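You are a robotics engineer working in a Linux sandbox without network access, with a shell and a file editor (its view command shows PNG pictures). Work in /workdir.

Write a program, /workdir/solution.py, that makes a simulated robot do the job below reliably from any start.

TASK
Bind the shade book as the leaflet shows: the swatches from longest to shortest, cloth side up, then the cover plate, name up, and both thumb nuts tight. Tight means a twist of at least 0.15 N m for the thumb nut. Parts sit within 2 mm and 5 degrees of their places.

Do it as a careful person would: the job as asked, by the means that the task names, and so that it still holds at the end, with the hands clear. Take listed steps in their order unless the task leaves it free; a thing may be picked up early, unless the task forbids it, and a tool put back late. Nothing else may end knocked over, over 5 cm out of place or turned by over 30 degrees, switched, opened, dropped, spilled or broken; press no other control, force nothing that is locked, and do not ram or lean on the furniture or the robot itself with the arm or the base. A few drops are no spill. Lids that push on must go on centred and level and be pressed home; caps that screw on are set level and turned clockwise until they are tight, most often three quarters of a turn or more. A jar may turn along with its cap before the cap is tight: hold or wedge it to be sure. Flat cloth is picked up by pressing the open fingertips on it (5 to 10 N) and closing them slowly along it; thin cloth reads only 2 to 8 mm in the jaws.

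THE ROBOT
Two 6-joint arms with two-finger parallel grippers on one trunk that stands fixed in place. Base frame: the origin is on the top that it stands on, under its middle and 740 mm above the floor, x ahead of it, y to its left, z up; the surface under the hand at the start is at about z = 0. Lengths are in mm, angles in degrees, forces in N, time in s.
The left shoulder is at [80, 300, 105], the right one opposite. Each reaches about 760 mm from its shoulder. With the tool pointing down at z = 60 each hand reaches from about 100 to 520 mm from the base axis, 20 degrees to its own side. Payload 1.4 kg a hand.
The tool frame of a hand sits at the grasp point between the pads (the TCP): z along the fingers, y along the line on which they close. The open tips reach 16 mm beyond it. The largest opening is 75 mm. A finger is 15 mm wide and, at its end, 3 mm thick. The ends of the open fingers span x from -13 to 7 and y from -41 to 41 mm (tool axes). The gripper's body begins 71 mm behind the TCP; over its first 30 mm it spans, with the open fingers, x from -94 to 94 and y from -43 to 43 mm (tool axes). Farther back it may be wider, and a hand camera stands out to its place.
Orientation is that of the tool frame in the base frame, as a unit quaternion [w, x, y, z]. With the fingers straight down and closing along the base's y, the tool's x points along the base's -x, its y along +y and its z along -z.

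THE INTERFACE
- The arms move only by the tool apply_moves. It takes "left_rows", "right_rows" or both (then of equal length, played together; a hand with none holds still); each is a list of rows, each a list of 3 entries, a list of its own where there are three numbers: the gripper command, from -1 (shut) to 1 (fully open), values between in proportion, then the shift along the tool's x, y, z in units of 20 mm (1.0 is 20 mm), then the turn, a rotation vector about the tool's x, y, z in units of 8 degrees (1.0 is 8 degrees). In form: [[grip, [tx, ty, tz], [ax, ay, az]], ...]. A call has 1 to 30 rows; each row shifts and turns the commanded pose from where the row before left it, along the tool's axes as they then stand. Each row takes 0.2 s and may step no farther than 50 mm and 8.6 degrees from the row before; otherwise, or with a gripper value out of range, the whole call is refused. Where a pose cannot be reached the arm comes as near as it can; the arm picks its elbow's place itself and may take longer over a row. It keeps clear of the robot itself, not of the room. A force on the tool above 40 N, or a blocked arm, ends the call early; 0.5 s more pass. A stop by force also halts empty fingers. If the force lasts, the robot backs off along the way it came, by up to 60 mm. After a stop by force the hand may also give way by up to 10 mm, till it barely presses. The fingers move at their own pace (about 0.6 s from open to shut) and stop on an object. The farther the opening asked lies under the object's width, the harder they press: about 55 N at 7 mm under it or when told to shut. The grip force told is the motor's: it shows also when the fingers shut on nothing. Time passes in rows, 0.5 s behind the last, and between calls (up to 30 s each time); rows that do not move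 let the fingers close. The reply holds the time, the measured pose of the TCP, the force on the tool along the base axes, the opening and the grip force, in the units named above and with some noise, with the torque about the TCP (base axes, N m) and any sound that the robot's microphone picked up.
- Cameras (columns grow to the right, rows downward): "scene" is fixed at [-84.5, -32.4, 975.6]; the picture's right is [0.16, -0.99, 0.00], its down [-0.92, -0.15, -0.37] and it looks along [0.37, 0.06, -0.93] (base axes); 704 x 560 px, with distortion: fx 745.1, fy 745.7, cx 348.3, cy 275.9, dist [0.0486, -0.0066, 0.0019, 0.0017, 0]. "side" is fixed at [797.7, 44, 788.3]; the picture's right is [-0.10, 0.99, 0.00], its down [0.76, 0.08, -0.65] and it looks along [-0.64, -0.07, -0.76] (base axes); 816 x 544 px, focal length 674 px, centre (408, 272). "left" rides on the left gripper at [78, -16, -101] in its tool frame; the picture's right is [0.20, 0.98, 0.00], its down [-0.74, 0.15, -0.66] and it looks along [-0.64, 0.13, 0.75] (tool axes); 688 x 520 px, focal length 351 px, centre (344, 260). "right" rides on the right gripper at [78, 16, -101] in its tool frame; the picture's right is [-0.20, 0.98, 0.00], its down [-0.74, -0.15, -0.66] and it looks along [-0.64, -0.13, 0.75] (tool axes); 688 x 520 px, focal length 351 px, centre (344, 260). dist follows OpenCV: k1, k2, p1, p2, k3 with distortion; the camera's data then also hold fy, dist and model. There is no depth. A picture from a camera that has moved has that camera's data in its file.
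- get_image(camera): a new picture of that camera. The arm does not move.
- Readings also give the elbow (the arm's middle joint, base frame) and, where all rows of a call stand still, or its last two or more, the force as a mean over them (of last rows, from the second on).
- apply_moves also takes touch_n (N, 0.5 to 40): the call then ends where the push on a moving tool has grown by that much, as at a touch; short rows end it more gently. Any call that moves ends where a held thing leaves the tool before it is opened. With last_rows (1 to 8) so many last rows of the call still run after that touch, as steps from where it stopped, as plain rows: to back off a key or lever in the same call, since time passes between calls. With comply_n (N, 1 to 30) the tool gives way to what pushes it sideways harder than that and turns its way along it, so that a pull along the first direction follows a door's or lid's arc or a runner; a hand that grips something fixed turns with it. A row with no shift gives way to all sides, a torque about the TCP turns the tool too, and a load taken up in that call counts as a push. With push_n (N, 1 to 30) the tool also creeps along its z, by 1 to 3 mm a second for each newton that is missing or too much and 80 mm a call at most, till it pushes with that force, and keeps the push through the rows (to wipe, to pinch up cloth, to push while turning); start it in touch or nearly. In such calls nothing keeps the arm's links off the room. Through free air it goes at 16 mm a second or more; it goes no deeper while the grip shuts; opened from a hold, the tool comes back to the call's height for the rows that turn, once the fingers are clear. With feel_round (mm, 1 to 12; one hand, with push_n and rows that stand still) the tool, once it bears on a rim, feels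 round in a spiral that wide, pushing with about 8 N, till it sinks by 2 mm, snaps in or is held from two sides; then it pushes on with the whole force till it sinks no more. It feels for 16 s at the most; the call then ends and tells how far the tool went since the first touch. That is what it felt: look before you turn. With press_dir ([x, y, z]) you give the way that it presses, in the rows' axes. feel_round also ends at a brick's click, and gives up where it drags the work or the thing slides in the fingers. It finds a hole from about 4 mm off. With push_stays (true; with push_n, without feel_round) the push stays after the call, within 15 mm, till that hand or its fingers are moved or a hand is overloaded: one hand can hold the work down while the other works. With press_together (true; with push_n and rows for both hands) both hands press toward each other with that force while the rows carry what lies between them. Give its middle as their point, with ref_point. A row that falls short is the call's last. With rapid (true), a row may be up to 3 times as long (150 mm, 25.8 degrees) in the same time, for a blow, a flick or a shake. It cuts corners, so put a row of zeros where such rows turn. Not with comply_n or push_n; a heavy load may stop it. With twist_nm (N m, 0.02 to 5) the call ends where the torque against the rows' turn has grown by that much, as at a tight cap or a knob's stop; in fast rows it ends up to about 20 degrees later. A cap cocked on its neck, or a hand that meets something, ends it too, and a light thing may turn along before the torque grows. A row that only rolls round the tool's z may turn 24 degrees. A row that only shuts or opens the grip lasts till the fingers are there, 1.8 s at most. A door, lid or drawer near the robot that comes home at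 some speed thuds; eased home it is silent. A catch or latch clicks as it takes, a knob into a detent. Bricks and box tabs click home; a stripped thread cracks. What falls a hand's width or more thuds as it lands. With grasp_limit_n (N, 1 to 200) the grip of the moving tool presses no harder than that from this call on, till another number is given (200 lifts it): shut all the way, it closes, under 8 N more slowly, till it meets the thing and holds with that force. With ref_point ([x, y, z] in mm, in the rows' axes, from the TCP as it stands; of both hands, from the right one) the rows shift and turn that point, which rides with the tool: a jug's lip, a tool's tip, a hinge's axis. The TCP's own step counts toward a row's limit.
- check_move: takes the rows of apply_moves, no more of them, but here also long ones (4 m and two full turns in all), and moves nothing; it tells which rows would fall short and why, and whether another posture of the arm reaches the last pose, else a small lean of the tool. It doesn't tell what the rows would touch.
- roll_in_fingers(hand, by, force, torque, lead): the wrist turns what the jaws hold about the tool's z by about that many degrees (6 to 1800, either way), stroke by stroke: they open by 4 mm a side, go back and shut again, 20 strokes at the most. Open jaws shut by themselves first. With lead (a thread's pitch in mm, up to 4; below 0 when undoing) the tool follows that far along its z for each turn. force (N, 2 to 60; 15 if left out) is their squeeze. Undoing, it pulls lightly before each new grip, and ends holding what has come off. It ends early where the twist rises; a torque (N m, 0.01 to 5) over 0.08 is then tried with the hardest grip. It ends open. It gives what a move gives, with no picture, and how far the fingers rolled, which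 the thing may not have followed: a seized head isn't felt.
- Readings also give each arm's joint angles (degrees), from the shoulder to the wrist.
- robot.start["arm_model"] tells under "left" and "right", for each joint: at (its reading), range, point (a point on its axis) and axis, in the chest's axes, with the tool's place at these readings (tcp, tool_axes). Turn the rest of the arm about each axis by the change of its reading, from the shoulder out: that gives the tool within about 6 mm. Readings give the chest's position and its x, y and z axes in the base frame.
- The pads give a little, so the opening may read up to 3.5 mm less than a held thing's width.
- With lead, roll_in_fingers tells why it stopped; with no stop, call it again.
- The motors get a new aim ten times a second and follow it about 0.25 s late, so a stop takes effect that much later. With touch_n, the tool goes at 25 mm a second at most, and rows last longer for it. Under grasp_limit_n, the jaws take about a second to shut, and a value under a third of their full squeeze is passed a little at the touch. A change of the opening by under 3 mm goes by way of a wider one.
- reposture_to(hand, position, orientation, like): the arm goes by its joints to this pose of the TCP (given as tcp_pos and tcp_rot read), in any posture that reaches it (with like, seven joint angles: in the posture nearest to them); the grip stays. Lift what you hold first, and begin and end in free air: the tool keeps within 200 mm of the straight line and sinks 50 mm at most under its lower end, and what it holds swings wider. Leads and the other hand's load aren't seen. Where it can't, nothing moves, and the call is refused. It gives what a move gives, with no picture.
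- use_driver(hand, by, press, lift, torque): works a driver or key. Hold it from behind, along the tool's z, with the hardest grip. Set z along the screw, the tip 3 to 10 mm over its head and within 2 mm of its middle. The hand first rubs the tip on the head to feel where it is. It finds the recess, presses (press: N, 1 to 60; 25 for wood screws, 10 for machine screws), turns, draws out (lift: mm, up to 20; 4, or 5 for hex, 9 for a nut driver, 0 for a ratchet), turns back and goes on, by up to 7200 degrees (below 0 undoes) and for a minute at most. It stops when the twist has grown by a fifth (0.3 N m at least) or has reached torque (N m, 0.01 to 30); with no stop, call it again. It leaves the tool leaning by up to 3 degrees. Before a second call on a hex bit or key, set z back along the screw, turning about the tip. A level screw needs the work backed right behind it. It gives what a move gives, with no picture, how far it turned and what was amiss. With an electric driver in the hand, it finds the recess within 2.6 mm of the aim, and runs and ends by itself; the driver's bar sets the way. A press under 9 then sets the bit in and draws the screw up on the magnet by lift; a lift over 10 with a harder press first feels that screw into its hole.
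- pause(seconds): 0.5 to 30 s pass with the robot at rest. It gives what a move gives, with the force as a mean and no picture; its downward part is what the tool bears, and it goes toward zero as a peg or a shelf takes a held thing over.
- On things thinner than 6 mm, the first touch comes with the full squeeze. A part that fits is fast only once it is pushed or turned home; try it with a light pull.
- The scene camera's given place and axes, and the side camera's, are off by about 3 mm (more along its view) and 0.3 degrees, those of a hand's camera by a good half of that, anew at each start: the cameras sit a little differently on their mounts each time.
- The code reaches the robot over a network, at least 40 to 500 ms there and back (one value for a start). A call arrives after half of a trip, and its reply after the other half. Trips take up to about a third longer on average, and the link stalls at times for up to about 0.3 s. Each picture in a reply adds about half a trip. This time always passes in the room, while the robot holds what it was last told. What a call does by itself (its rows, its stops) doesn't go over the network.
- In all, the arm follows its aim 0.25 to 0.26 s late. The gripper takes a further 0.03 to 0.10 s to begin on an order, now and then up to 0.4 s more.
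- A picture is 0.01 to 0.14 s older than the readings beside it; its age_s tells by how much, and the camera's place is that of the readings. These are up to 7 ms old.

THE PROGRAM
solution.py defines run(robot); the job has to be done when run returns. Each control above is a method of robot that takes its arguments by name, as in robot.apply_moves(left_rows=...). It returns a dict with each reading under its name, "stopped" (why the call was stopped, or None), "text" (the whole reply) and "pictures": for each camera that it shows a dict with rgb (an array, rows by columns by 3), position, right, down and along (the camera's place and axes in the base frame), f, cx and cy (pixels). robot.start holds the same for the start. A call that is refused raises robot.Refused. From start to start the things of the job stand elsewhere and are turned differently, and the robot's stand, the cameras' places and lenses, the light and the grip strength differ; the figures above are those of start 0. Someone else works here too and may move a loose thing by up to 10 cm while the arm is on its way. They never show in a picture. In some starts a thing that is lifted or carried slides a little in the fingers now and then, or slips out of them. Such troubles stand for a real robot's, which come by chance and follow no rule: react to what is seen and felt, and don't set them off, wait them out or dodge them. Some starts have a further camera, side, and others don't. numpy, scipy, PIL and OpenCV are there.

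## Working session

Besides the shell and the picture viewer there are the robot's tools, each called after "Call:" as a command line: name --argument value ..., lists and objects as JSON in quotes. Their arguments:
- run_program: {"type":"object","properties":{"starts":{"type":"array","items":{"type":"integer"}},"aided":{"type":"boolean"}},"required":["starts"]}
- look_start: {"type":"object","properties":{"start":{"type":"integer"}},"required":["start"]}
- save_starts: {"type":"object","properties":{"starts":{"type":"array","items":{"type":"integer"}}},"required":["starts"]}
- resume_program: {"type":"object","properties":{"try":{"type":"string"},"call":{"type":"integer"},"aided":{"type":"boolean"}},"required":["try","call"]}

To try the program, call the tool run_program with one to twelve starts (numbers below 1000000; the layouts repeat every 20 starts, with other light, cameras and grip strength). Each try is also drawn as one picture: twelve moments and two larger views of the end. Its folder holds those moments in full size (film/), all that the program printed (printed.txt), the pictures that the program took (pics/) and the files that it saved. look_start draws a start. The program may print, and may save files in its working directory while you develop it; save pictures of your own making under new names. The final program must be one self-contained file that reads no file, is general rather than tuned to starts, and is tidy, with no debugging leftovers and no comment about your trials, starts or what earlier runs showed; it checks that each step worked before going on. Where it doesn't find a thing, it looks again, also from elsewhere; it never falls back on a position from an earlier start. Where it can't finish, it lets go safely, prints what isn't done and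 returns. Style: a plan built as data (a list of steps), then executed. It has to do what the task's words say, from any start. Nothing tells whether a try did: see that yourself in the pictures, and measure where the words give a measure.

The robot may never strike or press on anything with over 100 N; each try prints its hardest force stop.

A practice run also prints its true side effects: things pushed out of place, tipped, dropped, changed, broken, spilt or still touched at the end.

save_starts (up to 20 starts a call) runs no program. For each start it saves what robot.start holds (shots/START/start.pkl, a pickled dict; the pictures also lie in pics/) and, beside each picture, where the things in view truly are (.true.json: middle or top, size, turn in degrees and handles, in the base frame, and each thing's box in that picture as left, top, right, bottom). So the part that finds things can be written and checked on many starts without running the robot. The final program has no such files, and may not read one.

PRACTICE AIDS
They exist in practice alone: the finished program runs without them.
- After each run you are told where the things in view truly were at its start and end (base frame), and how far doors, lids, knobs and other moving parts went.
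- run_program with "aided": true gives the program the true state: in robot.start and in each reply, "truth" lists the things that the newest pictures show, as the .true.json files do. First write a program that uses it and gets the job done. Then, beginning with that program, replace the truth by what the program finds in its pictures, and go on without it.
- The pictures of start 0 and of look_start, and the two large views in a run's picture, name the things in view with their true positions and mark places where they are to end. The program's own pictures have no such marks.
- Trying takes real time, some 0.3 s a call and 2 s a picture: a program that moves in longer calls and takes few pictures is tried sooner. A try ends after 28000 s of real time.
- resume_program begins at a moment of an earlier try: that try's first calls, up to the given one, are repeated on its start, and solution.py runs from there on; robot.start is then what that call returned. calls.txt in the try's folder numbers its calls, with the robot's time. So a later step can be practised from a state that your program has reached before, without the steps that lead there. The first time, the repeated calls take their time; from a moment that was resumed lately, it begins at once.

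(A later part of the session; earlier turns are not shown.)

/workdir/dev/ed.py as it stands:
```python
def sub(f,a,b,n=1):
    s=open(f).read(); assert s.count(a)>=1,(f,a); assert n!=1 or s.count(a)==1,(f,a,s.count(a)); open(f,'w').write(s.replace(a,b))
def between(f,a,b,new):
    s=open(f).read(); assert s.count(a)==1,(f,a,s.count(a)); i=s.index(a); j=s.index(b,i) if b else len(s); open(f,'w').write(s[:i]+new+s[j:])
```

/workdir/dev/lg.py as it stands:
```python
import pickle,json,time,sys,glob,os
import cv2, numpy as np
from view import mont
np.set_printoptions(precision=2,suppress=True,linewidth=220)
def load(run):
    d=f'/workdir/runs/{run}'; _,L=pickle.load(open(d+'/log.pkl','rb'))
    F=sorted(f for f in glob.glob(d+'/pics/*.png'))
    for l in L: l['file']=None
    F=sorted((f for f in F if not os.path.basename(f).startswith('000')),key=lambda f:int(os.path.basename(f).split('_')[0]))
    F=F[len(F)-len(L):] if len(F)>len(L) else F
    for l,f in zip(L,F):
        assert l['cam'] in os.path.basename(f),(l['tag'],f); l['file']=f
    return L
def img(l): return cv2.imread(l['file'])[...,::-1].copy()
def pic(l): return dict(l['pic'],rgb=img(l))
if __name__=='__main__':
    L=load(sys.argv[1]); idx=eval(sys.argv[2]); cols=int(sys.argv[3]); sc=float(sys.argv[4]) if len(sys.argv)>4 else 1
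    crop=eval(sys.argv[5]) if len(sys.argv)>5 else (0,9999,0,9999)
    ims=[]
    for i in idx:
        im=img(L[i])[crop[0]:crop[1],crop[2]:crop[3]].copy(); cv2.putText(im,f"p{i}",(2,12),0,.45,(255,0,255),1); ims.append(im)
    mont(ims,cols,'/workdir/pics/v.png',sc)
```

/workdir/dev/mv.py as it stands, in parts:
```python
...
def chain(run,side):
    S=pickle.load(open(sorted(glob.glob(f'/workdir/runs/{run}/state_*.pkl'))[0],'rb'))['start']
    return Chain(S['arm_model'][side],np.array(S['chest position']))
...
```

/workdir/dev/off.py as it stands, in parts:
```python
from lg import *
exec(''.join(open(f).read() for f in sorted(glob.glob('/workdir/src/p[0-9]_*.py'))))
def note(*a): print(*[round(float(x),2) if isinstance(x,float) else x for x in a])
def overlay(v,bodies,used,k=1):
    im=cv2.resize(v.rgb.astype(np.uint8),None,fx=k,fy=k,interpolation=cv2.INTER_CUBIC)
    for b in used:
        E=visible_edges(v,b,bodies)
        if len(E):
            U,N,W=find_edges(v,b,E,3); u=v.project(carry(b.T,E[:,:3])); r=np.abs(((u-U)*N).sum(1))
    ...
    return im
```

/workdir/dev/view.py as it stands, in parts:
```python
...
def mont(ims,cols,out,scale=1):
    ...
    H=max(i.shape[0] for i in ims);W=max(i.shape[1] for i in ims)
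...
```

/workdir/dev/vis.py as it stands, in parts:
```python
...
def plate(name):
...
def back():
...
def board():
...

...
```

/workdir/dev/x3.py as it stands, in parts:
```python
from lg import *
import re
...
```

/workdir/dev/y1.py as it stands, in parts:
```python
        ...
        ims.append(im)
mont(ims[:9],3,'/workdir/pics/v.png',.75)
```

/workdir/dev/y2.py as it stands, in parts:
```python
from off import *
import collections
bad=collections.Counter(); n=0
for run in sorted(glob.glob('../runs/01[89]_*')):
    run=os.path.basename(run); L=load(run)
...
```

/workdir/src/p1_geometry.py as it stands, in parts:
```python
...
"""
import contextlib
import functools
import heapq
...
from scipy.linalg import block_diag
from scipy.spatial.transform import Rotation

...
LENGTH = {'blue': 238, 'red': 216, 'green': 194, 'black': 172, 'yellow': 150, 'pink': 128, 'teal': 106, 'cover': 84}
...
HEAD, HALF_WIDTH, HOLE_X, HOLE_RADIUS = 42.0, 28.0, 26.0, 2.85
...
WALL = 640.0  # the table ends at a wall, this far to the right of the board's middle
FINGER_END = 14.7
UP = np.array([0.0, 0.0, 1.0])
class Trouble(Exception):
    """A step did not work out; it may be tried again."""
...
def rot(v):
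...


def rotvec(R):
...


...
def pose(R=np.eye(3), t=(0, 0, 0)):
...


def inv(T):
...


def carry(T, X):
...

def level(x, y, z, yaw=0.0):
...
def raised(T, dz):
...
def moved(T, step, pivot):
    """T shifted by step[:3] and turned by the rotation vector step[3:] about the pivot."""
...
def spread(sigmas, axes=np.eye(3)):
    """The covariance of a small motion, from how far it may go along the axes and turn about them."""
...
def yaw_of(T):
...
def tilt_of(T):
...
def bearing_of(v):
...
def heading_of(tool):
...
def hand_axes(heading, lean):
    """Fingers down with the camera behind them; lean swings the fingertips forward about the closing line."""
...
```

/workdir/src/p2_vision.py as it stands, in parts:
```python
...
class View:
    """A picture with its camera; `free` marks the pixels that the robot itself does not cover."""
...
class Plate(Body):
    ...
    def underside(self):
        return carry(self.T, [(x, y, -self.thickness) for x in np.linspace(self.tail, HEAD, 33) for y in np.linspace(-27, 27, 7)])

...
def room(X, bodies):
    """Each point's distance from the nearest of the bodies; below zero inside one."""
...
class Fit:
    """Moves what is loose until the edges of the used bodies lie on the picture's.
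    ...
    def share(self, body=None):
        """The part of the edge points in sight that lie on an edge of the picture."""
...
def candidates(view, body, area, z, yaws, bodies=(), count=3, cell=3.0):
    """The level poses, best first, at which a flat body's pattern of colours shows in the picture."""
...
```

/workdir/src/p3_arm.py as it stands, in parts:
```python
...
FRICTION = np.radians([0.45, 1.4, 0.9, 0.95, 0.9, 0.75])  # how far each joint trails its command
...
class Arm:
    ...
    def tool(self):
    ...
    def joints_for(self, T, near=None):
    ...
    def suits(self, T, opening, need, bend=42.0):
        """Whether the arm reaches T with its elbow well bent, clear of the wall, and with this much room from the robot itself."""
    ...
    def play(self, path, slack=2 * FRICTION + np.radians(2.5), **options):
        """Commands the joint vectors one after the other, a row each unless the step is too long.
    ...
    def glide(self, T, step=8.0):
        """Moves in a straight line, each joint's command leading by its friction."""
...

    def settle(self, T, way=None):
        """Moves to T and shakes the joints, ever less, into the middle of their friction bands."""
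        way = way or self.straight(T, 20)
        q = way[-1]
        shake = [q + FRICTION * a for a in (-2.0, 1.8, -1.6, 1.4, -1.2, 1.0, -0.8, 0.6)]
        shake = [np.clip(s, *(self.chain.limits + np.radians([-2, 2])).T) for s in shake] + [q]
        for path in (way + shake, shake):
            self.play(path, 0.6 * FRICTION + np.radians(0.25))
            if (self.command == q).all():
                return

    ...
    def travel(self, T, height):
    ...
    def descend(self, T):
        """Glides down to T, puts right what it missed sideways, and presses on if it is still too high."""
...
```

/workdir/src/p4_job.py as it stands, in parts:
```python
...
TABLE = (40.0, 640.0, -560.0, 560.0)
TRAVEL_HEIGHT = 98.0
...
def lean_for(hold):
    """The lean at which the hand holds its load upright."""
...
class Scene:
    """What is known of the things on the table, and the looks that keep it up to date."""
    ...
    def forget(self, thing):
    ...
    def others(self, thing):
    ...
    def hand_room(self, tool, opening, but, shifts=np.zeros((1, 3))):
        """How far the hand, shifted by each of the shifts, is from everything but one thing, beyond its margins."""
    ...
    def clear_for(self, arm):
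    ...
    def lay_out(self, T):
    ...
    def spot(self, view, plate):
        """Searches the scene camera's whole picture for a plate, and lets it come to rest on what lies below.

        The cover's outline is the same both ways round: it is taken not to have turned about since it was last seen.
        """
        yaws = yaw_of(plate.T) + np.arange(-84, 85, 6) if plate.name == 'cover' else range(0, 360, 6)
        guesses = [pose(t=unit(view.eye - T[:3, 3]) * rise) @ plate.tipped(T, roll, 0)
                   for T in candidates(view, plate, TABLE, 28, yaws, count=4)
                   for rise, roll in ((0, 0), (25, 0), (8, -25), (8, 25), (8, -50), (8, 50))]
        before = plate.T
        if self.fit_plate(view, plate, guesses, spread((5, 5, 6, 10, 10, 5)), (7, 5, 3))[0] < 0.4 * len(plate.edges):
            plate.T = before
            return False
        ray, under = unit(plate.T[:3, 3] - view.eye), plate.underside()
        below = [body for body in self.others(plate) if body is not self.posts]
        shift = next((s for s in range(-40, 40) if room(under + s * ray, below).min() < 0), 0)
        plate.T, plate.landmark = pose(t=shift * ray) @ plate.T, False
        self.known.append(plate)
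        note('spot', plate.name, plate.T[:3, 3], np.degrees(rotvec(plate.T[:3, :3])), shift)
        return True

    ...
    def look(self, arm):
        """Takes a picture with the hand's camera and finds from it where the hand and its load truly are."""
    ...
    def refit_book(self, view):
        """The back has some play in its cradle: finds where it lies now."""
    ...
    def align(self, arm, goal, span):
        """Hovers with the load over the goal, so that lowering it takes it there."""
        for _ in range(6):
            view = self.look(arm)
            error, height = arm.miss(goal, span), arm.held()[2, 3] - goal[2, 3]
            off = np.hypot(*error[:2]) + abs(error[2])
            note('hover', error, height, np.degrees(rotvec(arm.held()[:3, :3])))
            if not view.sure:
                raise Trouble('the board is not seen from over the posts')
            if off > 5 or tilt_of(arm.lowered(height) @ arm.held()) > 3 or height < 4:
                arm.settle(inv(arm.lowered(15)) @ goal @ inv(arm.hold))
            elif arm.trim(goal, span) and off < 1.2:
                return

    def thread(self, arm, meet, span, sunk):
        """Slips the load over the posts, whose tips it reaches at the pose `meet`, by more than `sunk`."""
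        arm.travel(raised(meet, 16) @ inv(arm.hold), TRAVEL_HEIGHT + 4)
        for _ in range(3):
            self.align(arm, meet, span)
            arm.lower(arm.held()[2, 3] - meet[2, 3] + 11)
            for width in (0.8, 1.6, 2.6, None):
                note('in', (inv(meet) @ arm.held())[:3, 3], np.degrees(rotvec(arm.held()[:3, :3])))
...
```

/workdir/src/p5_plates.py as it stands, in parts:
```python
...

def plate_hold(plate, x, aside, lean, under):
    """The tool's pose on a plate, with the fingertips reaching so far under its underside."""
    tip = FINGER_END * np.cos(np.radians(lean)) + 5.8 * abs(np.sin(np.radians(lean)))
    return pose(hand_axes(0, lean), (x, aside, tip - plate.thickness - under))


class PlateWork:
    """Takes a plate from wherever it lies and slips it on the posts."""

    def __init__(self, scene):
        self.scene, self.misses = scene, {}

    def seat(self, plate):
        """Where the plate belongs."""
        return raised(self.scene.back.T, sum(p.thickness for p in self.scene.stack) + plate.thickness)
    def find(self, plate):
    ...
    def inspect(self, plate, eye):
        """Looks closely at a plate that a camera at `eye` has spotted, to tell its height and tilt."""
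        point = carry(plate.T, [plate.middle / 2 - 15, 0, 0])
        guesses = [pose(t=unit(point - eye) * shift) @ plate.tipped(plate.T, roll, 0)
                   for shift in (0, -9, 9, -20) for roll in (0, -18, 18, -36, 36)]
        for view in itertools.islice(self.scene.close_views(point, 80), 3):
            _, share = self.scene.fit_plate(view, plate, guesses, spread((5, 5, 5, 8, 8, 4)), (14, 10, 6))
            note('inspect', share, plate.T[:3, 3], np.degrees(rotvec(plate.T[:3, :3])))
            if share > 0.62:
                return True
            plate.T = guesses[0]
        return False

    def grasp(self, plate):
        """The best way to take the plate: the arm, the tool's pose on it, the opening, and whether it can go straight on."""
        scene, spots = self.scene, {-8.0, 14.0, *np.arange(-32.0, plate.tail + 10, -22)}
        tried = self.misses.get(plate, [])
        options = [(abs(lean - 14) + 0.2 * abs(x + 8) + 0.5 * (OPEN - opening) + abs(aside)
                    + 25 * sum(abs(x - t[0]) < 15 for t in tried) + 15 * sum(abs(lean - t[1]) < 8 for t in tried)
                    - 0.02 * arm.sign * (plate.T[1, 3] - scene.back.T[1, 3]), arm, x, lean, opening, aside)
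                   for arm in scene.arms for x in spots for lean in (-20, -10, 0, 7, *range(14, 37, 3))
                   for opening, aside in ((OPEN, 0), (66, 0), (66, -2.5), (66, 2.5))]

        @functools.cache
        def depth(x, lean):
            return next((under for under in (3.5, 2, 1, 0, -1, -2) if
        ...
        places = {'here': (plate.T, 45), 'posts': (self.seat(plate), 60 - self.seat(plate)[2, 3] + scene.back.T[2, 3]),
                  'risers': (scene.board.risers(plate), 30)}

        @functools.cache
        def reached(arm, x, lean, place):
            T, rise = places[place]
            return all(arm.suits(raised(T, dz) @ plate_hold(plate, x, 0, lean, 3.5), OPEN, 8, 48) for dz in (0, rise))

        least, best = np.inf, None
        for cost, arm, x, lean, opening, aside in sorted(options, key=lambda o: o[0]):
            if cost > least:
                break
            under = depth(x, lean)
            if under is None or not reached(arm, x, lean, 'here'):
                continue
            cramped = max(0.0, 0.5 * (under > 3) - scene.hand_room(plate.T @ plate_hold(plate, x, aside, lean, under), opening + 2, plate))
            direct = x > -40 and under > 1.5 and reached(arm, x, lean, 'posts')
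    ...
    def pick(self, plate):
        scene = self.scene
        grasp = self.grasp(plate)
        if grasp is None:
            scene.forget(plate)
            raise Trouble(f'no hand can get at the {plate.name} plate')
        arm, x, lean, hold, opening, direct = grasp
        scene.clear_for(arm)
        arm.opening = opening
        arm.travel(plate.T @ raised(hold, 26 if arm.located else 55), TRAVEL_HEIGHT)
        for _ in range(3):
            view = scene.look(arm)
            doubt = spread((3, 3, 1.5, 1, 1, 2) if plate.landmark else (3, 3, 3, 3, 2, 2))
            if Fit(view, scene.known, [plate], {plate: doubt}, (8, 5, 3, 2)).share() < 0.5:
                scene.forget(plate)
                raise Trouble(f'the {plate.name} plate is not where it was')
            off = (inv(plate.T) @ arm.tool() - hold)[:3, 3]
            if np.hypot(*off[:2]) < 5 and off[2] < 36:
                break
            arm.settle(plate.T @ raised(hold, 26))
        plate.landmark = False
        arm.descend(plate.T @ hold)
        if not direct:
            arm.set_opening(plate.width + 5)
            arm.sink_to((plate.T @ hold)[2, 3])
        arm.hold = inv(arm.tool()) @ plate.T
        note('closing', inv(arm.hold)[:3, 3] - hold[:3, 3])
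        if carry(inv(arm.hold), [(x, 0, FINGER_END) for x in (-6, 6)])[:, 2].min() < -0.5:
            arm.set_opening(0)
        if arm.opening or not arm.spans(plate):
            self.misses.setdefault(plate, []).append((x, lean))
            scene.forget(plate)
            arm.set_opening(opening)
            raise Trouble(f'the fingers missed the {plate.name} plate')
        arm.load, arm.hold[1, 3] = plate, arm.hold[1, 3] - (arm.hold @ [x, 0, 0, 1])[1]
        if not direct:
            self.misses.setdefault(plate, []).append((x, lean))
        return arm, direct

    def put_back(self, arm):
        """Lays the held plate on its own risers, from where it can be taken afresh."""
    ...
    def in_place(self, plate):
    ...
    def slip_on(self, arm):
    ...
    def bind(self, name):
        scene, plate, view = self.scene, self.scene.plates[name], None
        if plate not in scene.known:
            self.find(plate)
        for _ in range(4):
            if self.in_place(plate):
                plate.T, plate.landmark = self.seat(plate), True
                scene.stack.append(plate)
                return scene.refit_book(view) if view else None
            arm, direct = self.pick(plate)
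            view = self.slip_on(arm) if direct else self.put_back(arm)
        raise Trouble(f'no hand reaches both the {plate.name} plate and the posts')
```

```bash
cd /workdir/dev; cat > y3.py <<'EOF'
from off import *
import re
def note(*a): pass
def scene_of(run):
    f=sorted(glob.glob(f'../runs/{run}/state_*.pkl'))[0]; S=pickle.load(open(f,'rb'))
    class R: Refused=KeyError; start=S['start']
    return Scene(R)
def set_scene(sc,l):
    D=dict(l['bodies']); sc.lay_out(D['board']); sc.back.T=sc.posts.T=D['back']; sc.known=[sc.board,sc.back,sc.posts]
    for nm,T in D.items():
        if nm in LENGTH: sc.plates[nm].T=T; sc.known.append(sc.plates[nm])
    for a in sc.arms: a.wall=carry(sc.board.T,[0,-WALL,0])[1]
def drops(tag):
    for run in sorted(glob.glob('../runs/'+tag+'_*')):
        run=os.path.basename(run); L=load(run); out=[l for l in open(f'../runs/{run}/out.txt') if 'CHECK ' not in l]; sc=scene_of(run)
        for i,l in enumerate(out):
            if ' DROP ' in l:
                name=l.split()[2]; p=int(re.match(r'\[\d+\|p(-?\d+)',l).group(1))+1
                if p<len(L) and L[p]['cam']=='scene': yield run,sc,L,p,name
if __name__=='__main__':
  for run,sc,L,p,name in drops('019'):
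    set_scene(sc,L[p]); v=View(pic(L[p])); v.T=L[p]['T']; pl=sc.plates[name]; sc.forget(pl)
    t=[t for t in L[p]['truth'] if t['name'].startswith(name)]
    t0=time.time(); ok=sc.spot(v,pl)
    c=carry(pl.T,[pl.middle,0,-1.5])
    print(run,p,name,ok,round(time.time()-t0,1),*([(c-t[0]['centre']).round(0),round((yaw_of(pl.T)-90-t[0]['yaw']+180)%360-180),round(tilt_of(pl.T)),t[0]['tilt']] if t else ['-']))
EOF
python3 y3.py
```

```text
spot blue [374.59 -11.46  24.81] [20.95  2.9  -0.38] 23
019_start80 3 blue True 2.0 [-5. -2.  4.] 0 21 22
spot red [358.41  26.89  27.72] [-3.58 -0.05 -0.77] 2
019_start80 19 red True 1.7 [-6. -3. -1.] 0 4 4
spot blue [377.75 -72.13  29.1 ] [-6.67 -0.19  2.47] 0
019_start81 3 blue True 1.7 [-2. -2.  3.] 0 7 0
spot red [358.56 -23.44  60.25] [ -2.63 -10.36  -0.88] -3
019_start81 17 red True 1.7 [-2. -3. -2.] 0 11 12
spot green [369.31  52.78  19.83] [ 9.72  0.73 -0.91] 1
019_start81 24 green True 1.7 [-3. -2. -1.] 0 10 14
spot black [405.67  44.85  24.34] [-0.36 -4.62 -7.37] 1
019_start81 38 black True 2.2 [-3. -3. -1.] 1 5 5
spot yellow [361.93 -20.42  38.31] [-0.64  0.35  0.53] 1
019_start81 45 yellow True 2.0 [-2. -2.  1.] 1 1 0
spot pink [362.18 -20.3   46.11] [-3.67  5.83  0.41] 6
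019_start81 48 pink True 2.2 [-3. -1.  8.] -1 7 0
spot teal [204.76 168.47  24.45] [ 0.76 -1.67  0.13] 1
019_start81 51 teal True 1.6 [-3. -3.  1.] 0 2 0
spot cover [ 389.13 -250.15   31.8 ] [-35.2   -2.74  -0.83] 2
019_start81 59 cover True 0.5 [-3.  3. 18.] 1 35 0
spot blue [ 421.8  -107.73   23.16] [-0.61  0.16  0.57] 2
019_start82 3 blue True 1.7 [ 4. -2. -0.] 1 1 0
spot red [442.98 193.32  26.74] [ 1.88  1.04 -2.8 ] 3
019_start82 11 red True 1.5 [ 3. -2.  1.] 0 2 0
spot green [425.89 113.34  26.74] [-29.97   0.09   0.42] 3
019_start82 18 green True 1.7 [ 4. -2. -1.] 0 30 31
spot black [417.59  77.37  33.35] [ 1.19 -0.48  0.24] -4
019_start82 34 black True 2.2 [ 3. -2.  0.] 0 1 0
spot yellow [412.04  75.71  62.39] [  4.26 -14.1    2.01] 1
019_start82 40 yellow True 1.8 [ 4. -1. -2.] 1 15 17
spot pink [283.21 -25.89  24.06] [ 2.33  2.02 -0.01] 5
019_start82 47 pink True 1.7 [ 3. -2.  1.] 0 3 0
spot teal [267.03 266.36  23.39] [0.37 1.29 0.47] 3
019_start82 54 teal True 1.7 [ 3. -3.  0.] 0 1 0
spot cover [457.37 -34.93  20.99] [ 1.44 -7.11  4.33] 5
019_start82 61 cover True 0.5 [ 4. -2.  1.] 0 7 8
spot blue [407.81 -19.37  27.82] [-2.74  1.55 -0.08] 5
019_start83 3 blue True 1.6 [-6.  2.  3.] -1 3 0
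spot red [414.25 259.57  24.03] [-0.75 -0.61  0.07] -3
019_start83 7 red True 1.7 [-6.  0. -0.] 0 1 0
spot green [407.98  80.84  23.36] [0.6  1.37 0.05] 7
019_start83 15 green True 1.3 [-6.  1.  1.] 0 1 0
spot black [448.01  91.2   23.11] [-1.81 -3.07 -1.76] 9
019_start83 22 black True 1.9 [-5. -1.  0.] -1 4 4
spot yellow [436.11 -91.57  21.75] [-2.85  0.64  0.71] 6
019_start83 30 yellow True 1.8 [-6. -0. -0.] 0 3 3
spot pink [ 279.37 -112.48   23.54] [-0.74  2.1  -0.68] 9
019_start83 36 pink True 2.0 [-7.  1.  1.] -1 2 0
spot teal [406.72 -19.02  44.  ] [ 0.6   0.76 -0.41] 7
019_start83 42 teal True 1.9 [-6.  0.  1.] 0 1 0
spot cover [403.69 -16.82  56.4 ] [-15.74  -2.77   0.18] -24
019_start83 45 cover True 0.6 [-9.  3.  9.] 1 16 0
spot blue [ 405.87 -203.68   23.75] [-0.11  2.4   0.39] 8
019_start84 3 blue True 1.9 [-4.  6.  3.] -1 2 0
spot red [409.33 265.74  22.53] [-0.56  0.06  0.14] 3
019_start84 11 red True 1.9 [-5.  6. -1.] 0 1 0
spot green [415.01  81.72  23.33] [0.67 1.17 0.09] 5
019_start84 18 green True 1.6 [-4.  6.  1.] 0 1 0
spot black [448.51 173.53  22.64] [ 0.15  0.76 -0.1 ] 7
019_start84 25 black True 2.3 [-5.  6. -0.] 0 1 0
spot yellow [ 449.01 -112.8    24.74] [ 2.09  3.11 -0.94] 19
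019_start84 32 yellow True 2.0 [-5.  6.  3.] 0 4 0
spot pink [400.58  -9.86  55.35] [-32.13  -0.77  -0.72] -1
019_start84 39 pink True 2.2 [-3.  5. -2.] 1 32 35
spot teal [405.51  21.65  35.81] [-45.65   0.74   0.76] 3
019_start84 50 teal True 1.8 [-4.  4.  2.] 0 46 48
spot cover [ 417.83 -295.28   23.96] [ 0.36  0.7  -0.13] 4
019_start84 65 cover True 0.5 [-4.  6.  0.] 0 1 0
spot blue [ 416.01 -112.6    22.79] [ 1.02  0.9  -0.62] 6
019_start85 3 blue True 1.4 [ 2. -1.  1.] 0 1 0
spot red [414.61 358.76  23.63] [0.91 1.19 0.56] 7
019_start85 12 red True 1.6 [ 1. -2.  1.] 1 1 0
spot green [420.73 170.31  22.96] [-0.4   1.47 -0.01] 7
019_start85 19 green True 1.8 [ 2. -1.  1.] 0 2 0
spot black [449.42 255.05  23.53] [ 2.25  1.51 -0.27] 9
019_start85 26 black True 2.7 [ 1. -1.  2.] 1 3 3
spot yellow [424.45  37.    29.68] [26.7   1.98  0.73] 6
019_start85 33 yellow True 2.3 [ 1. -1.  1.] 0 27 34
spot pink [404.25  79.08  62.85] [  4.71 -14.19   2.37] -1
019_start85 61 pink True 2.6 [ 2. -0. -1.] 0 15 16
spot teal [415.06  79.99  44.62] [0.24 1.52 0.47] 10
019_start85 68 teal True 2.0 [ 1. -1.  1.] 0 2 0
spot cover [572.42 -97.85  69.57] [ 53.95 -13.91 -74.84] -40
019_start85 71 cover True 0.6 [ 157. -131.   38.] -72 51 40
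spot blue [ 411.32 -210.3    23.69] [1.15 1.57 0.2 ] 7
019_start86 3 blue True 1.8 [ 0. -1.  2.] 0 2 0
spot red [449.23 156.48  26.51] [ 3.57  0.19 -4.62] 4
019_start86 11 red True 1.6 [-1. -1.  0.] 0 4 0
spot green [414.47 -21.05  29.55] [-1.    0.82 -0.75] 3
019_start86 43 green True 1.6 [-1. -1.  1.] 0 1 0
spot black [454.11  88.26  22.34] [ 0.1   0.72 -3.37] 25
019_start86 51 black True 2.2 [ 0. -2.  2.] 1 1 5
019_start86 59 yellow False 2.8 [116. 314. -84.] 113 0 89
spot blue [ 420.69 -145.92   23.57] [1.89 0.8  0.05] 6
019_start87 3 blue True 1.7 [3. 1. 1.] 0 2 0
spot red [421.69 311.08  23.57] [1.58 1.12 0.52] 4
019_start87 12 red True 1.5 [4. 1. 1.] 1 2 0
spot green [428.43  70.46  25.42] [-22.41  -0.1   -2.07] 3
019_start87 20 green True 1.4 [ 3.  1. -1.] 0 22 24
spot black [455.97 219.16  22.44] [ 0.86  0.23 -0.04] 6
019_start87 28 black True 2.3 [ 4.  1. -1.] 0 1 0
spot yellow [416.57  30.93  38.14] [ 1.56 -0.14 -1.11] 1
019_start87 36 yellow True 2.2 [4. 2. 1.] 0 2 0
spot pink [415.68  80.39  27.53] [-31.98   0.74  -1.1 ] 5
019_start87 39 pink True 2.0 [ 4.  1. -1.] 0 32 32
spot teal [260.   222.62  24.44] [0.01 3.15 0.47] 8
019_start87 62 teal True 1.9 [4. 1. 2.] 0 3 0
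spot cover [452.46 -75.12  21.29] [ 0.51 -6.03 -0.92] 7
019_start87 70 cover True 0.6 [3. 1. 1.] 0 6 8
```

```bash
cd /workdir/dev; python3 x3.py 019 | grep -v "troubles 0 putback [01] $" | cut -c1-170; cat > y4.py <<'EOF'
from y3 import *
ims=[]
for run,sc,L,p,name in drops('019'):
    t=[t for t in L[p]['truth'] if t['name'].startswith(name)]
    if t and 20<t[0]['tilt']<80:
        for l in L[p+1:p+3]:
            if l['cam']!='scene':
                im=img(l); cv2.putText(im,f"{run[-2:]} {name} {t[0]['tilt']}",(5,25),0,.9,(255,0,255),2); ims.append(im); break
mont(ims,3,'/workdir/pics/v.png',.8)
EOF
python3 y4.py
```

```text
019_start80
   blue p 3 11 14 [352.21  27.55 104.1 ] -> [([303.0, -9.0, 23.0], -90.0, 22)] troubles 7 putback 0 FAILED
   red p 19 1 1 [348.18  27.11  78.42] -> [([298.0, 31.0, 27.0], -91.0, 4)] troubles 7 putback 1 FAILED
019_start81
   blue p 3 10 13 [354.23 -22.1  100.9 ] -> [([303.0, -74.0, 25.0], -88.0, 0)] troubles 1 putback 1 
   green p 24 7 11 [353.22 -21.49 106.4 ] -> [([317.0, 56.0, 20.0], -91.0, 14)] troubles 1 putback 1 
   cover p 59 7 16 [ 386.5  -169.84  102.  ] -> [([392.0, -254.0, 13.0], -91.0, 0)] troubles 7 putback 0 FAILED
019_start82
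   green p 18 8 10 [410.07  77.47  92.75] -> [([367.0, 114.0, 27.0], -90.0, 31)] troubles 7 putback 0 FAILED
   cover p 61 10 15 [417.73  60.55 113.49] -> [([454.0, -33.0, 19.0], -86.0, 8)] troubles 1 putback 0 
019_start83
   cover p 45 1 1 [395.89 -20.63  80.21] -> [([413.0, -20.0, 46.0], -90.0, 0)] troubles 2 putback 0 
019_start84
   teal p 50 15 17 [377.03 -11.4   94.62] -> [([399.0, 16.0, 33.0], -90.0, 48)] troubles 7 putback 0 FAILED
   cover p 65 3 16 [ 410.59 -290.76   91.26] -> [([422.0, -301.0, 22.0], -90.0, 0)] troubles 2 putback 0 
019_start85
   yellow p 33 12 13 [384.85  79.24  82.18] -> [([390.0, 38.0, 28.0], -89.0, 34)] troubles 5 putback 1 
   cover p 71 1 1 [406.83  76.59  77.19] -> [([416.0, 34.0, 31.0], -90.0, 40)] troubles 7 putback 0 FAILED
019_start86
   red p 11 14 14 [430.88  70.38  93.76] -> [([384.0, 163.0, 25.0], -95.0, 0)] troubles 13 putback 0 FAILED
   yellow p 59 1 1 [409.29 -23.21  80.76] -> [([300.0, -435.0, 106.0], 157.0, 89)] troubles 7 putback 0 FAILED
019_start87
   pink p 39 15 15 [408.25  30.2   87.65] -> [([390.0, 79.0, 27.0], -91.0, 32)] troubles 7 putback 0 FAILED
```

View /workdir/pics/v.png

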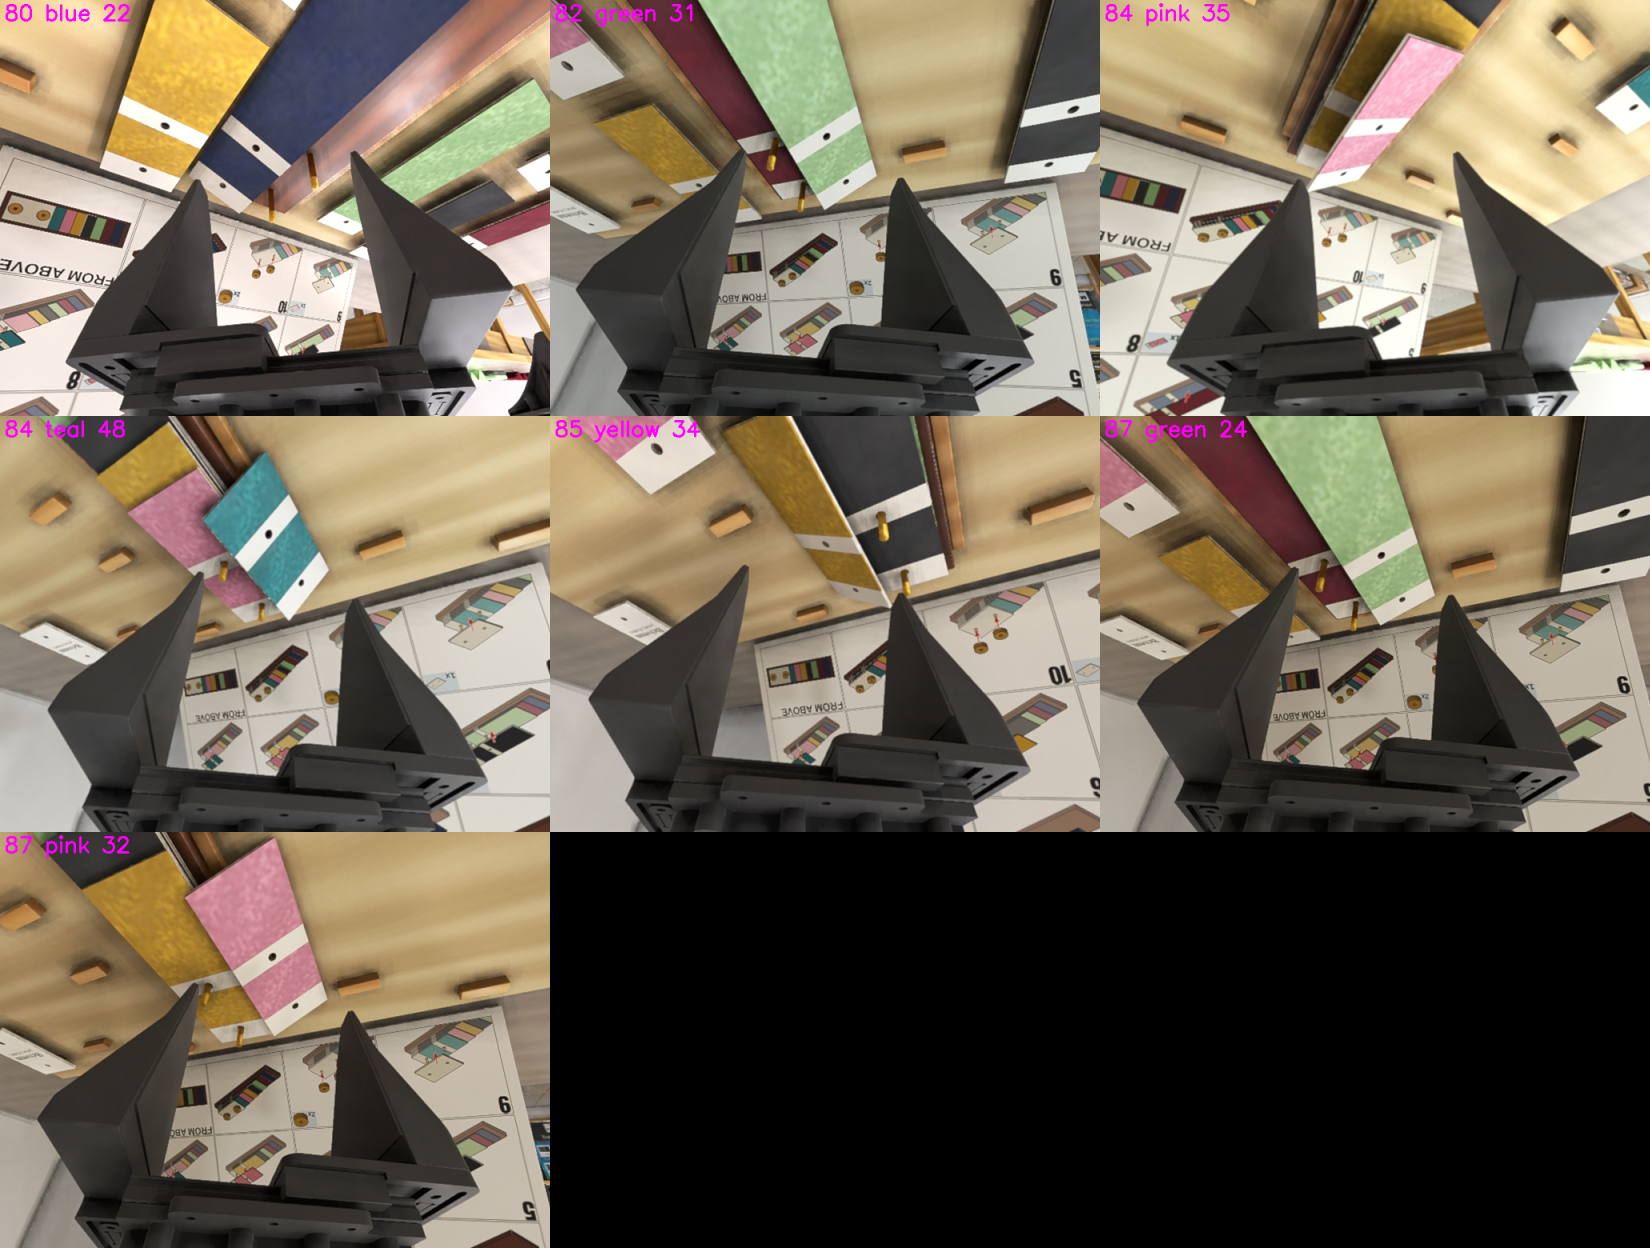

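```bash
cd /workdir/src; PYTHONPATH=../dev python3 - <<'EOF'
from ed import *
sub('p1_geometry.py',"import contextlib\n","import collections\nimport contextlib\n")
sub('p1_geometry.py',"from scipy.spatial","from scipy.optimize import linprog\nfrom scipy.spatial")
sub('p2_vision.py',"np.linspace(self.tail, HEAD, 33) for y in np.linspace(-27, 27, 7)])","np.linspace(self.tail, HEAD, 29) for y in np.linspace(-27, 27, 13)])")
sub('p4_job.py',"candidates(view, plate, TABLE, 28, yaws, count=4)","candidates(view, plate, TABLE, 28, yaws, [self.leaflet], 4)")
sub('p5_plates.py','''def plate_hold(''','''Grasp = collections.namedtuple('Grasp', 'cost arm x lean hold opening direct', defaults=[None] * 6)
AWKWARD = 115.0  # the cost of a grasp above which it may pay to drag the plate elsewhere first
DRAG_OPENING, DRAG_DEPTH = 36.0, 8.0


def plate_hold(''')
sub('p5_plates.py','''class PlateWork:''','''def pressing(plate, T, turn, lean):
    """The tool's pose with both fingertips on the lower half of a plate that lies at T."""
    R, point = hand_axes(yaw_of(T) + turn, lean), carry(T, [plate.middle, np.clip(-40 * T[2, 1], -12, 12), 0])
    return pose(R, point - R[:, 2] * FINGER_END + UP * 6 * (abs(T[2, 1]) + abs(R[2, 0])))


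def slide(plate, bearing, bodies):
    """The poses, 5 mm apart, that a plate sinks into as it is dragged along, until something stops it."""
    start, path, depths = plate.T, [], np.arange(-3, 5, 0.75)
    while len(path) < 36:
        plate.T = pose(t=5 * level(0, 0, 0, bearing)[:3, 0]) @ plate.T
        X = plate.underside()
        inside = room((X[:, None] - np.outer(depths, UP)).reshape(-1, 3), bodies).reshape(len(X), -1) < 0
        if inside[:, 0].any():
            break
        middle, free = X.mean(0), np.where(inside.any(1), depths[inside.argmax(1) - 1], depths[-1])
        rises = np.c_[np.ones(len(X)), np.cross(X - middle, UP)[:, :2]]
        step = linprog([1, 0, 0], -rises, free, bounds=[(-5, 1.5), (-0.15, 0.15), (-0.15, 0.15)]).x
        if step is None:
            break
        plate.T = moved(plate.T, np.r_[0, 0, step, 0], middle)
        path.append(plate.T)
    plate.T = start
    return path


class PlateWork:''')
sub('p5_plates.py',"""            if share > 0.62:
""","""            if share > 0.62:
                below = self.scene.others(plate)
                plate.T = raised(plate.T, next((dz for dz in range(5) if room(plate.underside() + UP * dz, below).min() > -0.7), 0))
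""")
sub('p5_plates.py','''    def grasp(self, plate):
        """The best way to take the plate: the arm, the tool's pose on it, the opening, and whether it can go straight on."""
''','''    def grasp(self, plate, tried=(), limit=np.inf):
        """The best way to take the plate, if one costs less than the limit; a direct one can go straight on to the posts."""
''')
sub('p5_plates.py',"        tried = self.misses.get(plate, [])\n","")
between('p5_plates.py',"        least, best = np.inf, None","        scene.clear_for(arm)",'''        best = Grasp(limit)
        for cost, arm, x, lean, opening, aside in sorted(options, key=lambda o: o[0]):
            if cost > best.cost:
                break
            under = depth(x, lean)
            if under is None or not reached(arm, x, lean, 'here'):
                continue
            cramped = max(0.0, 0.5 * (under > 3) - scene.hand_room(plate.T @ plate_hold(plate, x, aside, lean, under), opening + 2, plate))
            direct = x > -40 and under > 1.5 and reached(arm, x, lean, 'posts')
            cost += 12 * cramped + max(0, 2 - under) * (10 + 0.5 * abs(lean)) + 60 * (not direct)
            if cramped < 6 and cost < best.cost and (direct or reached(arm, x, lean, 'risers')):
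                best = Grasp(cost, arm, x, lean, plate_hold(plate, x, aside, lean, min(3.5, under + 2)), opening, direct)
        return best

    def drag_along(self, plate, path):
        """An arm and the poses of its tool that drag the plate along the path, or None."""
        scene = self.scene
        for lean, arm, turn in itertools.product((10, 25, -10, 35), sorted(
                scene.arms, key=lambda a: np.linalg.norm(plate.T[:2, 3] - a.chain.foot)), (90, -90)):
            poses = [pressing(plate, T, turn, lean) for T in (plate.T, *path)]
            if (all(arm.suits(raised(T, dz), DRAG_OPENING, 10) for T in (poses[0], poses[-1]) for dz in (0, 30))
                    and all(scene.hand_room(T, DRAG_OPENING, plate) > 0 for T in poses)):
                return arm, poses
        return None

    def best_drag(self, plate, limit):
        """The drag that makes the plate easiest to take, if it brings the cost under the limit."""
        start, best = plate.T, None
        slides = [slide(plate, yaw_of(start) + turn, self.scene.others(plate)) for turn in range(0, 360, 30)]
        for path in sorted((s[:n] for s in slides for n in {5, 9, 14, 20, 27, len(s) - 1} if 3 < n < len(s)), key=len):
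            drag = self.drag_along(plate, path) if len(path) < limit else None
            if drag:
                plate.T = path[-2]
                cost = len(path) + self.grasp(plate, limit=limit - len(path)).cost
                note('  drag option', len(path), bearing_of((plate.T - start)[:3, 3]), tilt_of(plate.T), cost)
                plate.T = start
                if cost < limit:
                    limit, best = cost, drag
        return best

    def drag(self, plate, arm, poses):
        """Presses two fingertips on the plate and draws it along."""
        scene, planned = self.scene, plate.T
        scene.clear_for(arm)
        arm.opening = DRAG_OPENING
        arm.travel(raised(poses[0], 28), TRAVEL_HEIGHT)
        self.see(arm, plate)
        poses = [plate.T @ inv(planned) @ poses[0], *poses[1:]]
        scene.forget(plate)
        self.misses.pop(plate, None)
        arm.descend(poses[0])
        arm.follow([raised(T, -DRAG_DEPTH) for T in poses])
        note('dragged', (arm.tool() - poses[-1])[:3, 3])
        arm.glide(raised(arm.tool(), 35), 12)

    def see(self, arm, plate):
        doubt = spread((3, 3, 1.5, 1, 1, 2) if plate.landmark else (3, 3, 3, 3, 2, 2))
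        if Fit(self.scene.look(arm), self.scene.known, [plate], {plate: doubt}, (8, 5, 3, 2)).share() < 0.5:
            self.scene.forget(plate)
            raise Trouble(f'the {plate.name} plate is not where it was')

    def pick(self, plate, grasp):
        scene, (_, arm, x, lean, hold, opening, direct) = self.scene, grasp
        note('grasp', grasp.cost, arm.side, x, lean, hold[:3, 3], opening, direct)
''')
between('p5_plates.py',"            view = scene.look(arm)\n            doubt","            off = (inv(plate.T)","            self.see(arm, plate)\n")
sub('p5_plates.py',"""            self.misses.setdefault(plate, []).append((x, lean))
        return arm, direct
""","""            self.misses[plate].append((x, lean))
""")
sub('p5_plates.py',"self.misses.setdefault(plate, []).append((x, lean))","self.misses[plate].append((x, lean))")
sub('p5_plates.py',"self.scene, self.misses = scene, {}","self.scene, self.misses = scene, collections.defaultdict(list)")
between('p5_plates.py',"        if plate not in scene.known:\n            self.find(plate)\n        for _ in range(4)",None,'''        for _ in range(6):
            if plate not in scene.known:
                self.find(plate)
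            if self.in_place(plate):
                plate.T, plate.landmark = self.seat(plate), True
                scene.stack.append(plate)
                return scene.refit_book(view) if view else None
            grasp = self.grasp(plate, self.misses[plate])
            drag = self.best_drag(plate, grasp.cost - 20) if grasp.cost > AWKWARD else None
            if drag:
                self.drag(plate, *drag)
            elif grasp.arm:
                self.pick(plate, grasp)
                view = self.slip_on(grasp.arm) if grasp.direct else self.put_back(grasp.arm)
            else:
                scene.forget(plate)
                raise Trouble(f'no hand can get at the {plate.name} plate')
        raise Trouble(f'the {plate.name} plate does not come to lie where a hand can take it to the posts')
''')
sub('p3_arm.py','''    def settle(self''','''    def follow(self, poses):
        """Moves through the poses, a row each, each joint's command leading by its friction."""
        path = list(itertools.accumulate(poses, lambda q, T: self.joints_for(T, q), initial=self.joints))
        lead = FRICTION * np.clip(np.diff(path, axis=0) / np.radians(0.15), -1, 1)
        self.play([*(path[1:] + lead), path[-1] + lead[-1]], np.inf)

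    def settle(self''')
EOF
cd ../dev; cat > y5.py <<'EOF'
from y3 import *
import off
for run,sc,L,p,name in drops('019'):
    t=[t for t in L[p]['truth'] if t['name'].startswith(name)]
    if not t or not(10<t[0]['tilt']<80 or (run[-2:],name) in(('81','cover'),('86','red'),('80','red'),('81','blue'))): continue
    out=[l for l in open(f'../runs/{run}/out.txt') if 'inspect' in l and int(re.match(r'\[\d+\|p(-?\d+)',l).group(1))>p]
    nums=[float(x) for x in re.findall(r'-?\d+\.?\d*',out[0].split('inspect')[1])]
    set_scene(sc,L[p]); pl=sc.plates[name]; pl.T=pose(rot(np.radians(nums[5:8])),nums[2:5]); sc.known.append(pl)
    sc.stack=[q for q in sc.plates.values() if list(LENGTH).index(q.name)<list(LENGTH).index(name)]
    pl.T = raised(pl.T, next((dz for dz in range(5) if room(pl.underside() + UP * dz, sc.others(pl)).min() > -0.7), 0))
    W=PlateWork(sc); t0=time.time(); g=W.grasp(pl)
    print('==',run,name,t[0]['tilt'],nums[0],(inv(sc.board.T)@pl.T)[:3,3],round(tilt_of(pl.T)),'grasp',round(g.cost,1),g.x,g.lean,round(time.time()-t0,1))
    if g.cost>AWKWARD:
        d=W.best_drag(pl,g.cost-20); print('   ->',d and (d[0].side,(d[1][-1]-d[1][0])[:3,3],heading_of(d[1][0]),lean_for(inv(d[1][0]))),round(time.time()-t0,1))
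EOF
python3 y5.py
```

```text
== 019_start80 blue 22 0.96 [ 90.79 -38.72  13.87] 23 grasp inf None None 0.7
  drag option 5 0.18 21.35 inf
  drag option 5 179.73 21.35 inf
  drag option 5 -150.74 17.26 inf
  drag option 5 -29.33 17.26 inf
  drag option 7 -150.74 14.45 inf
  drag option 7 -29.34 14.45 inf
  drag option 8 0.08 21.35 inf
  drag option 9 179.84 21.35 inf
  drag option 14 179.95 22.82 inf
  drag option 20 179.95 22.82 inf
  drag option 25 179.95 22.82 inf
   -> None 7.9
== 019_start80 red 4 0.89 [72.52  1.18 18.82] 4 grasp 73.6 -76.0 14 3.8
== 019_start81 blue 0 0.95 [ 90.36 -50.38  15.61] 0 grasp 97.5 -8.0 14 4.0
== 019_start81 red 12 0.96 [69.92 -1.47 53.42] 12 grasp -0.0 -8.0 14 0.0
== 019_start81 green 14 0.96 [79.86 76.03 12.02] 13 grasp 107.8 -76.0 0 2.2
== 019_start81 cover 0 0.98 [ 101.76 -234.02    3.82] 0 grasp inf None None 0.9
  drag option 5 179.18 0.38 inf
  drag option 5 -0.82 0.38 inf
  drag option 6 -0.82 0.38 inf
  drag option 9 179.18 0.38 inf
  drag option 14 179.18 0.38 inf
  drag option 20 179.18 0.38 inf
  drag option 27 179.18 0.38 inf
  drag option 30 179.18 0.38 inf
   -> None 29.1
== 019_start82 green 31 0.99 [81.39 35.07 17.57] 31 grasp 129.8 -8.0 0 10.5
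  drag option 4 59.33 21.42 109.79
  drag option 4 121.02 21.42 109.79
  drag option 5 -0.0 29.4 109.79
  drag option 5 29.3 22.97 109.79
  drag option 5 151.06 23.09 109.79
  drag option 5 -179.66 29.4 109.79
  drag option 8 29.43 19.38 109.79
  drag option 8 150.9 19.71 109.79
  drag option 9 0.09 29.4 109.79
  drag option 9 -179.74 29.4 109.79
  drag option 10 0.1 29.4 109.79
  drag option 14 -179.77 29.4 109.79
  drag option 20 -179.79 29.4 109.79
  drag option 27 -179.8 29.4 109.79
  drag option 35 -179.32 18.03 34.32
   -> ('left', array([-174.91,   -4.25,   -2.21]), -89.82784814401859, 10.0) 140.3
== 019_start82 yellow 17 0.95 [67.27 -3.59 54.54] 16 grasp 0.0 -8.0 14 0.0
== 019_start84 pink 35 0.97 [64.29  5.21 46.26] 35 grasp 93.9 -8.0 14 4.6
== 019_start84 teal 48 0.95 [70.01 36.93 23.06] 49 grasp inf None None 0.1
  drag option 4 58.99 33.9 inf
  drag option 5 0.12 48.58 inf
  drag option 5 29.12 37.96 inf
  drag option 5 121.36 28.15 inf
  drag option 5 151.13 37.96 inf
  drag option 5 -179.87 48.58 inf
  drag option 8 28.94 28.16 204.97
  drag option 9 0.12 48.58 204.97
  drag option 9 121.5 7.65 120.12
  drag option 9 151.49 22.75 120.12
  drag option 9 -179.87 48.58 120.12
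  drag option 12 0.12 48.58 120.12
  drag option 12 151.79 8.12 120.12
  drag option 14 121.14 0.01 106.17
  drag option 14 -179.87 48.58 106.17
  drag option 20 120.82 0.01 106.17
  drag option 20 -179.87 48.58 106.17
  drag option 23 120.72 0.01 106.17
  drag option 27 -179.28 25.09 30.79
   -> ('left', array([-134.24,    1.74,   -0.19]), -89.87451011035809, 10.0) 14.6
== 019_start85 yellow 34 0.93 [ 81.61 -41.11  19.88] 33 grasp 109.3 -54.0 14 4.1
== 019_start85 pink 16 0.96 [61.42 -0.82 53.52] 15 grasp 0.0 -8.0 14 0.0Traceback (most recent call last):
  File "/workdir/dev/y5.py", line 7, in <module>
    nums=[float(x) for x in re.findall(r'-?\d+\.?\d*',out[0].split('inspect')[1])]
                                                      ~~~^^^
IndexError: list index out of range
```

```bash
cd /workdir/dev; cat > y5.py <<'EOF'
from y3 import *
def cases():
  for run,sc,L,p,name in drops('019'):
    t=[t for t in L[p]['truth'] if t['name'].startswith(name)]
    if not t or not(20<t[0]['tilt']<80 or (run[-2:],name) in(('81','cover'),('86','red'),('81','green'),('81','blue'))): continue
    out=[l for l in open(f'../runs/{run}/out.txt') if 'inspect' in l and int(re.match(r'\[\d+\|p(-?\d+)',l).group(1))>p]
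    set_scene(sc,L[p]); pl=sc.plates[name]; sc.known.append(pl)
    if out:
        nums=[float(x) for x in re.findall(r'-?\d+\.?\d*',out[0].split('inspect')[1])]
        pl.T=pose(rot(np.radians(nums[5:8])),nums[2:5])
        if abs(yaw_of(pl.T))>90: pl.T=pl.T@level(0,0,0,180)
    else: pl.T=pose(rot([np.radians(40),0,0]),np.add(t[0]['centre'],[3,-2,1.5]))
    sc.stack=[q for q in sc.plates.values() if list(LENGTH).index(q.name)<list(LENGTH).index(name)]
    pl.T = raised(pl.T, next((dz for dz in range(5) if room(pl.underside() + UP * dz, sc.others(pl)).min() > -0.7), 0))
    yield run,sc,pl,t[0]['tilt']
if __name__=='__main__':
  for run,sc,pl,tilt in cases():
    W=PlateWork(sc); t0=time.time(); g=W.grasp(pl)
    print('==',run,pl.name,tilt,(inv(sc.board.T)@pl.T)[:3,3],round(tilt_of(pl.T)),'grasp',round(g.cost,1),g.x,g.lean,round(time.time()-t0,1))
    if g.cost>AWKWARD or 1:
        d=W.best_drag(pl,g.cost-20); print('   ->',d and (d[0].side,(d[1][-1]-d[1][0])[:3,3],heading_of(d[1][0]),lean_for(inv(d[1][0]))),round(time.time()-t0,1))
EOF
cat > y6.py <<'EOF'
from y5 import *
for run,sc,pl,tilt in cases():
    if (run[-2:],pl.name) not in(('84','teal'),('82','green')): continue
    S=pl.T
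    for T in slide(pl,180,sc.others(pl))[::2]:
        pl.T=T; X=carry(inv(sc.board.T),pl.underside()); print((inv(sc.board.T)@T)[:3,3],np.degrees(rotvec(T[:3,:3])),X[:,2].min().round(1))
EOF
python3 y6.py
```

```text
[76.39 35.02 16.29] [-29.4    0.07   0.2 ] 0.3
[66.39 35.05 16.29] [-29.4    0.07   0.2 ] 0.3
[56.39 35.08 16.29] [-29.4    0.07   0.2 ] 0.3
[46.39 35.1  16.29] [-29.4    0.07   0.2 ] 0.3
[36.39 35.13 16.29] [-29.4    0.07   0.2 ] 0.3
[26.39 35.16 16.29] [-29.4    0.07   0.2 ] 0.3
[16.39 35.19 16.29] [-29.4    0.07   0.2 ] 0.3
[ 6.39 35.21 16.29] [-29.4    0.07   0.2 ] 0.3
[-3.61 35.24 16.29] [-29.4    0.07   0.2 ] 0.3
[-13.61  35.27  16.29] [-29.4    0.07   0.2 ] 0.3
[-23.61  35.3   16.29] [-29.4    0.07   0.2 ] 0.3
[-33.61  35.32  16.29] [-29.4    0.07   0.2 ] 0.3
[-43.61  35.35  16.29] [-29.4    0.07   0.2 ] 0.3
[-53.61  35.38  16.29] [-29.4    0.07   0.2 ] 0.3
[-63.88  34.91  19.73] [-22.78  -3.42  -0.71] -2.7
[-74.09  34.71  19.88] [-20.94  -5.07  -1.1 ] -6.2
[-84.28  34.29  20.26] [-17.84  -6.34  -1.48] -7.9
[-94.79  33.09  21.49] [-11.3   -9.    -2.32] -10.8
[65.01 36.88 22.62] [-47.02   0.04   0.16] 0.8
[55.01 36.95 22.31] [-48.58   0.04   0.16] 0.0
[45.01 36.96 22.31] [-48.58   0.04   0.16] 0.0
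[35.01 36.97 22.31] [-48.58   0.04   0.16] 0.0
[25.01 36.98 22.31] [-48.58   0.04   0.16] 0.0
[15.01 36.99 22.31] [-48.58   0.04   0.16] 0.0
[ 5.01 37.   22.31] [-48.58   0.04   0.16] 0.0
[-4.99 37.02 22.31] [-48.58   0.04   0.16] 0.0
[-14.99  37.03  22.31] [-48.58   0.04   0.16] 0.0
[-24.99  37.04  22.31] [-48.58   0.04   0.16] 0.0
[-35.2   36.43  23.35] [-35.05  -4.17  -1.71] 0.5
[-45.41  35.98  24.25] [-28.    -7.15  -2.98] 0.6
[-55.41  35.8   23.19] [-25.32  -7.12  -3.15] 0.6
[-65.42  35.62  22.12] [-22.69  -7.11  -3.33] 0.7
[-75.43  35.52  21.57] [-21.16  -7.18  -3.44] 0.7
[-85.47  35.3   20.7 ] [-17.99  -7.64  -3.72] 0.7
[-95.43  35.17  19.19] [-16.08  -7.03  -3.75] 0.7
[-105.43   35.18   17.69] [-16.08  -7.03  -3.75] -0.8
```

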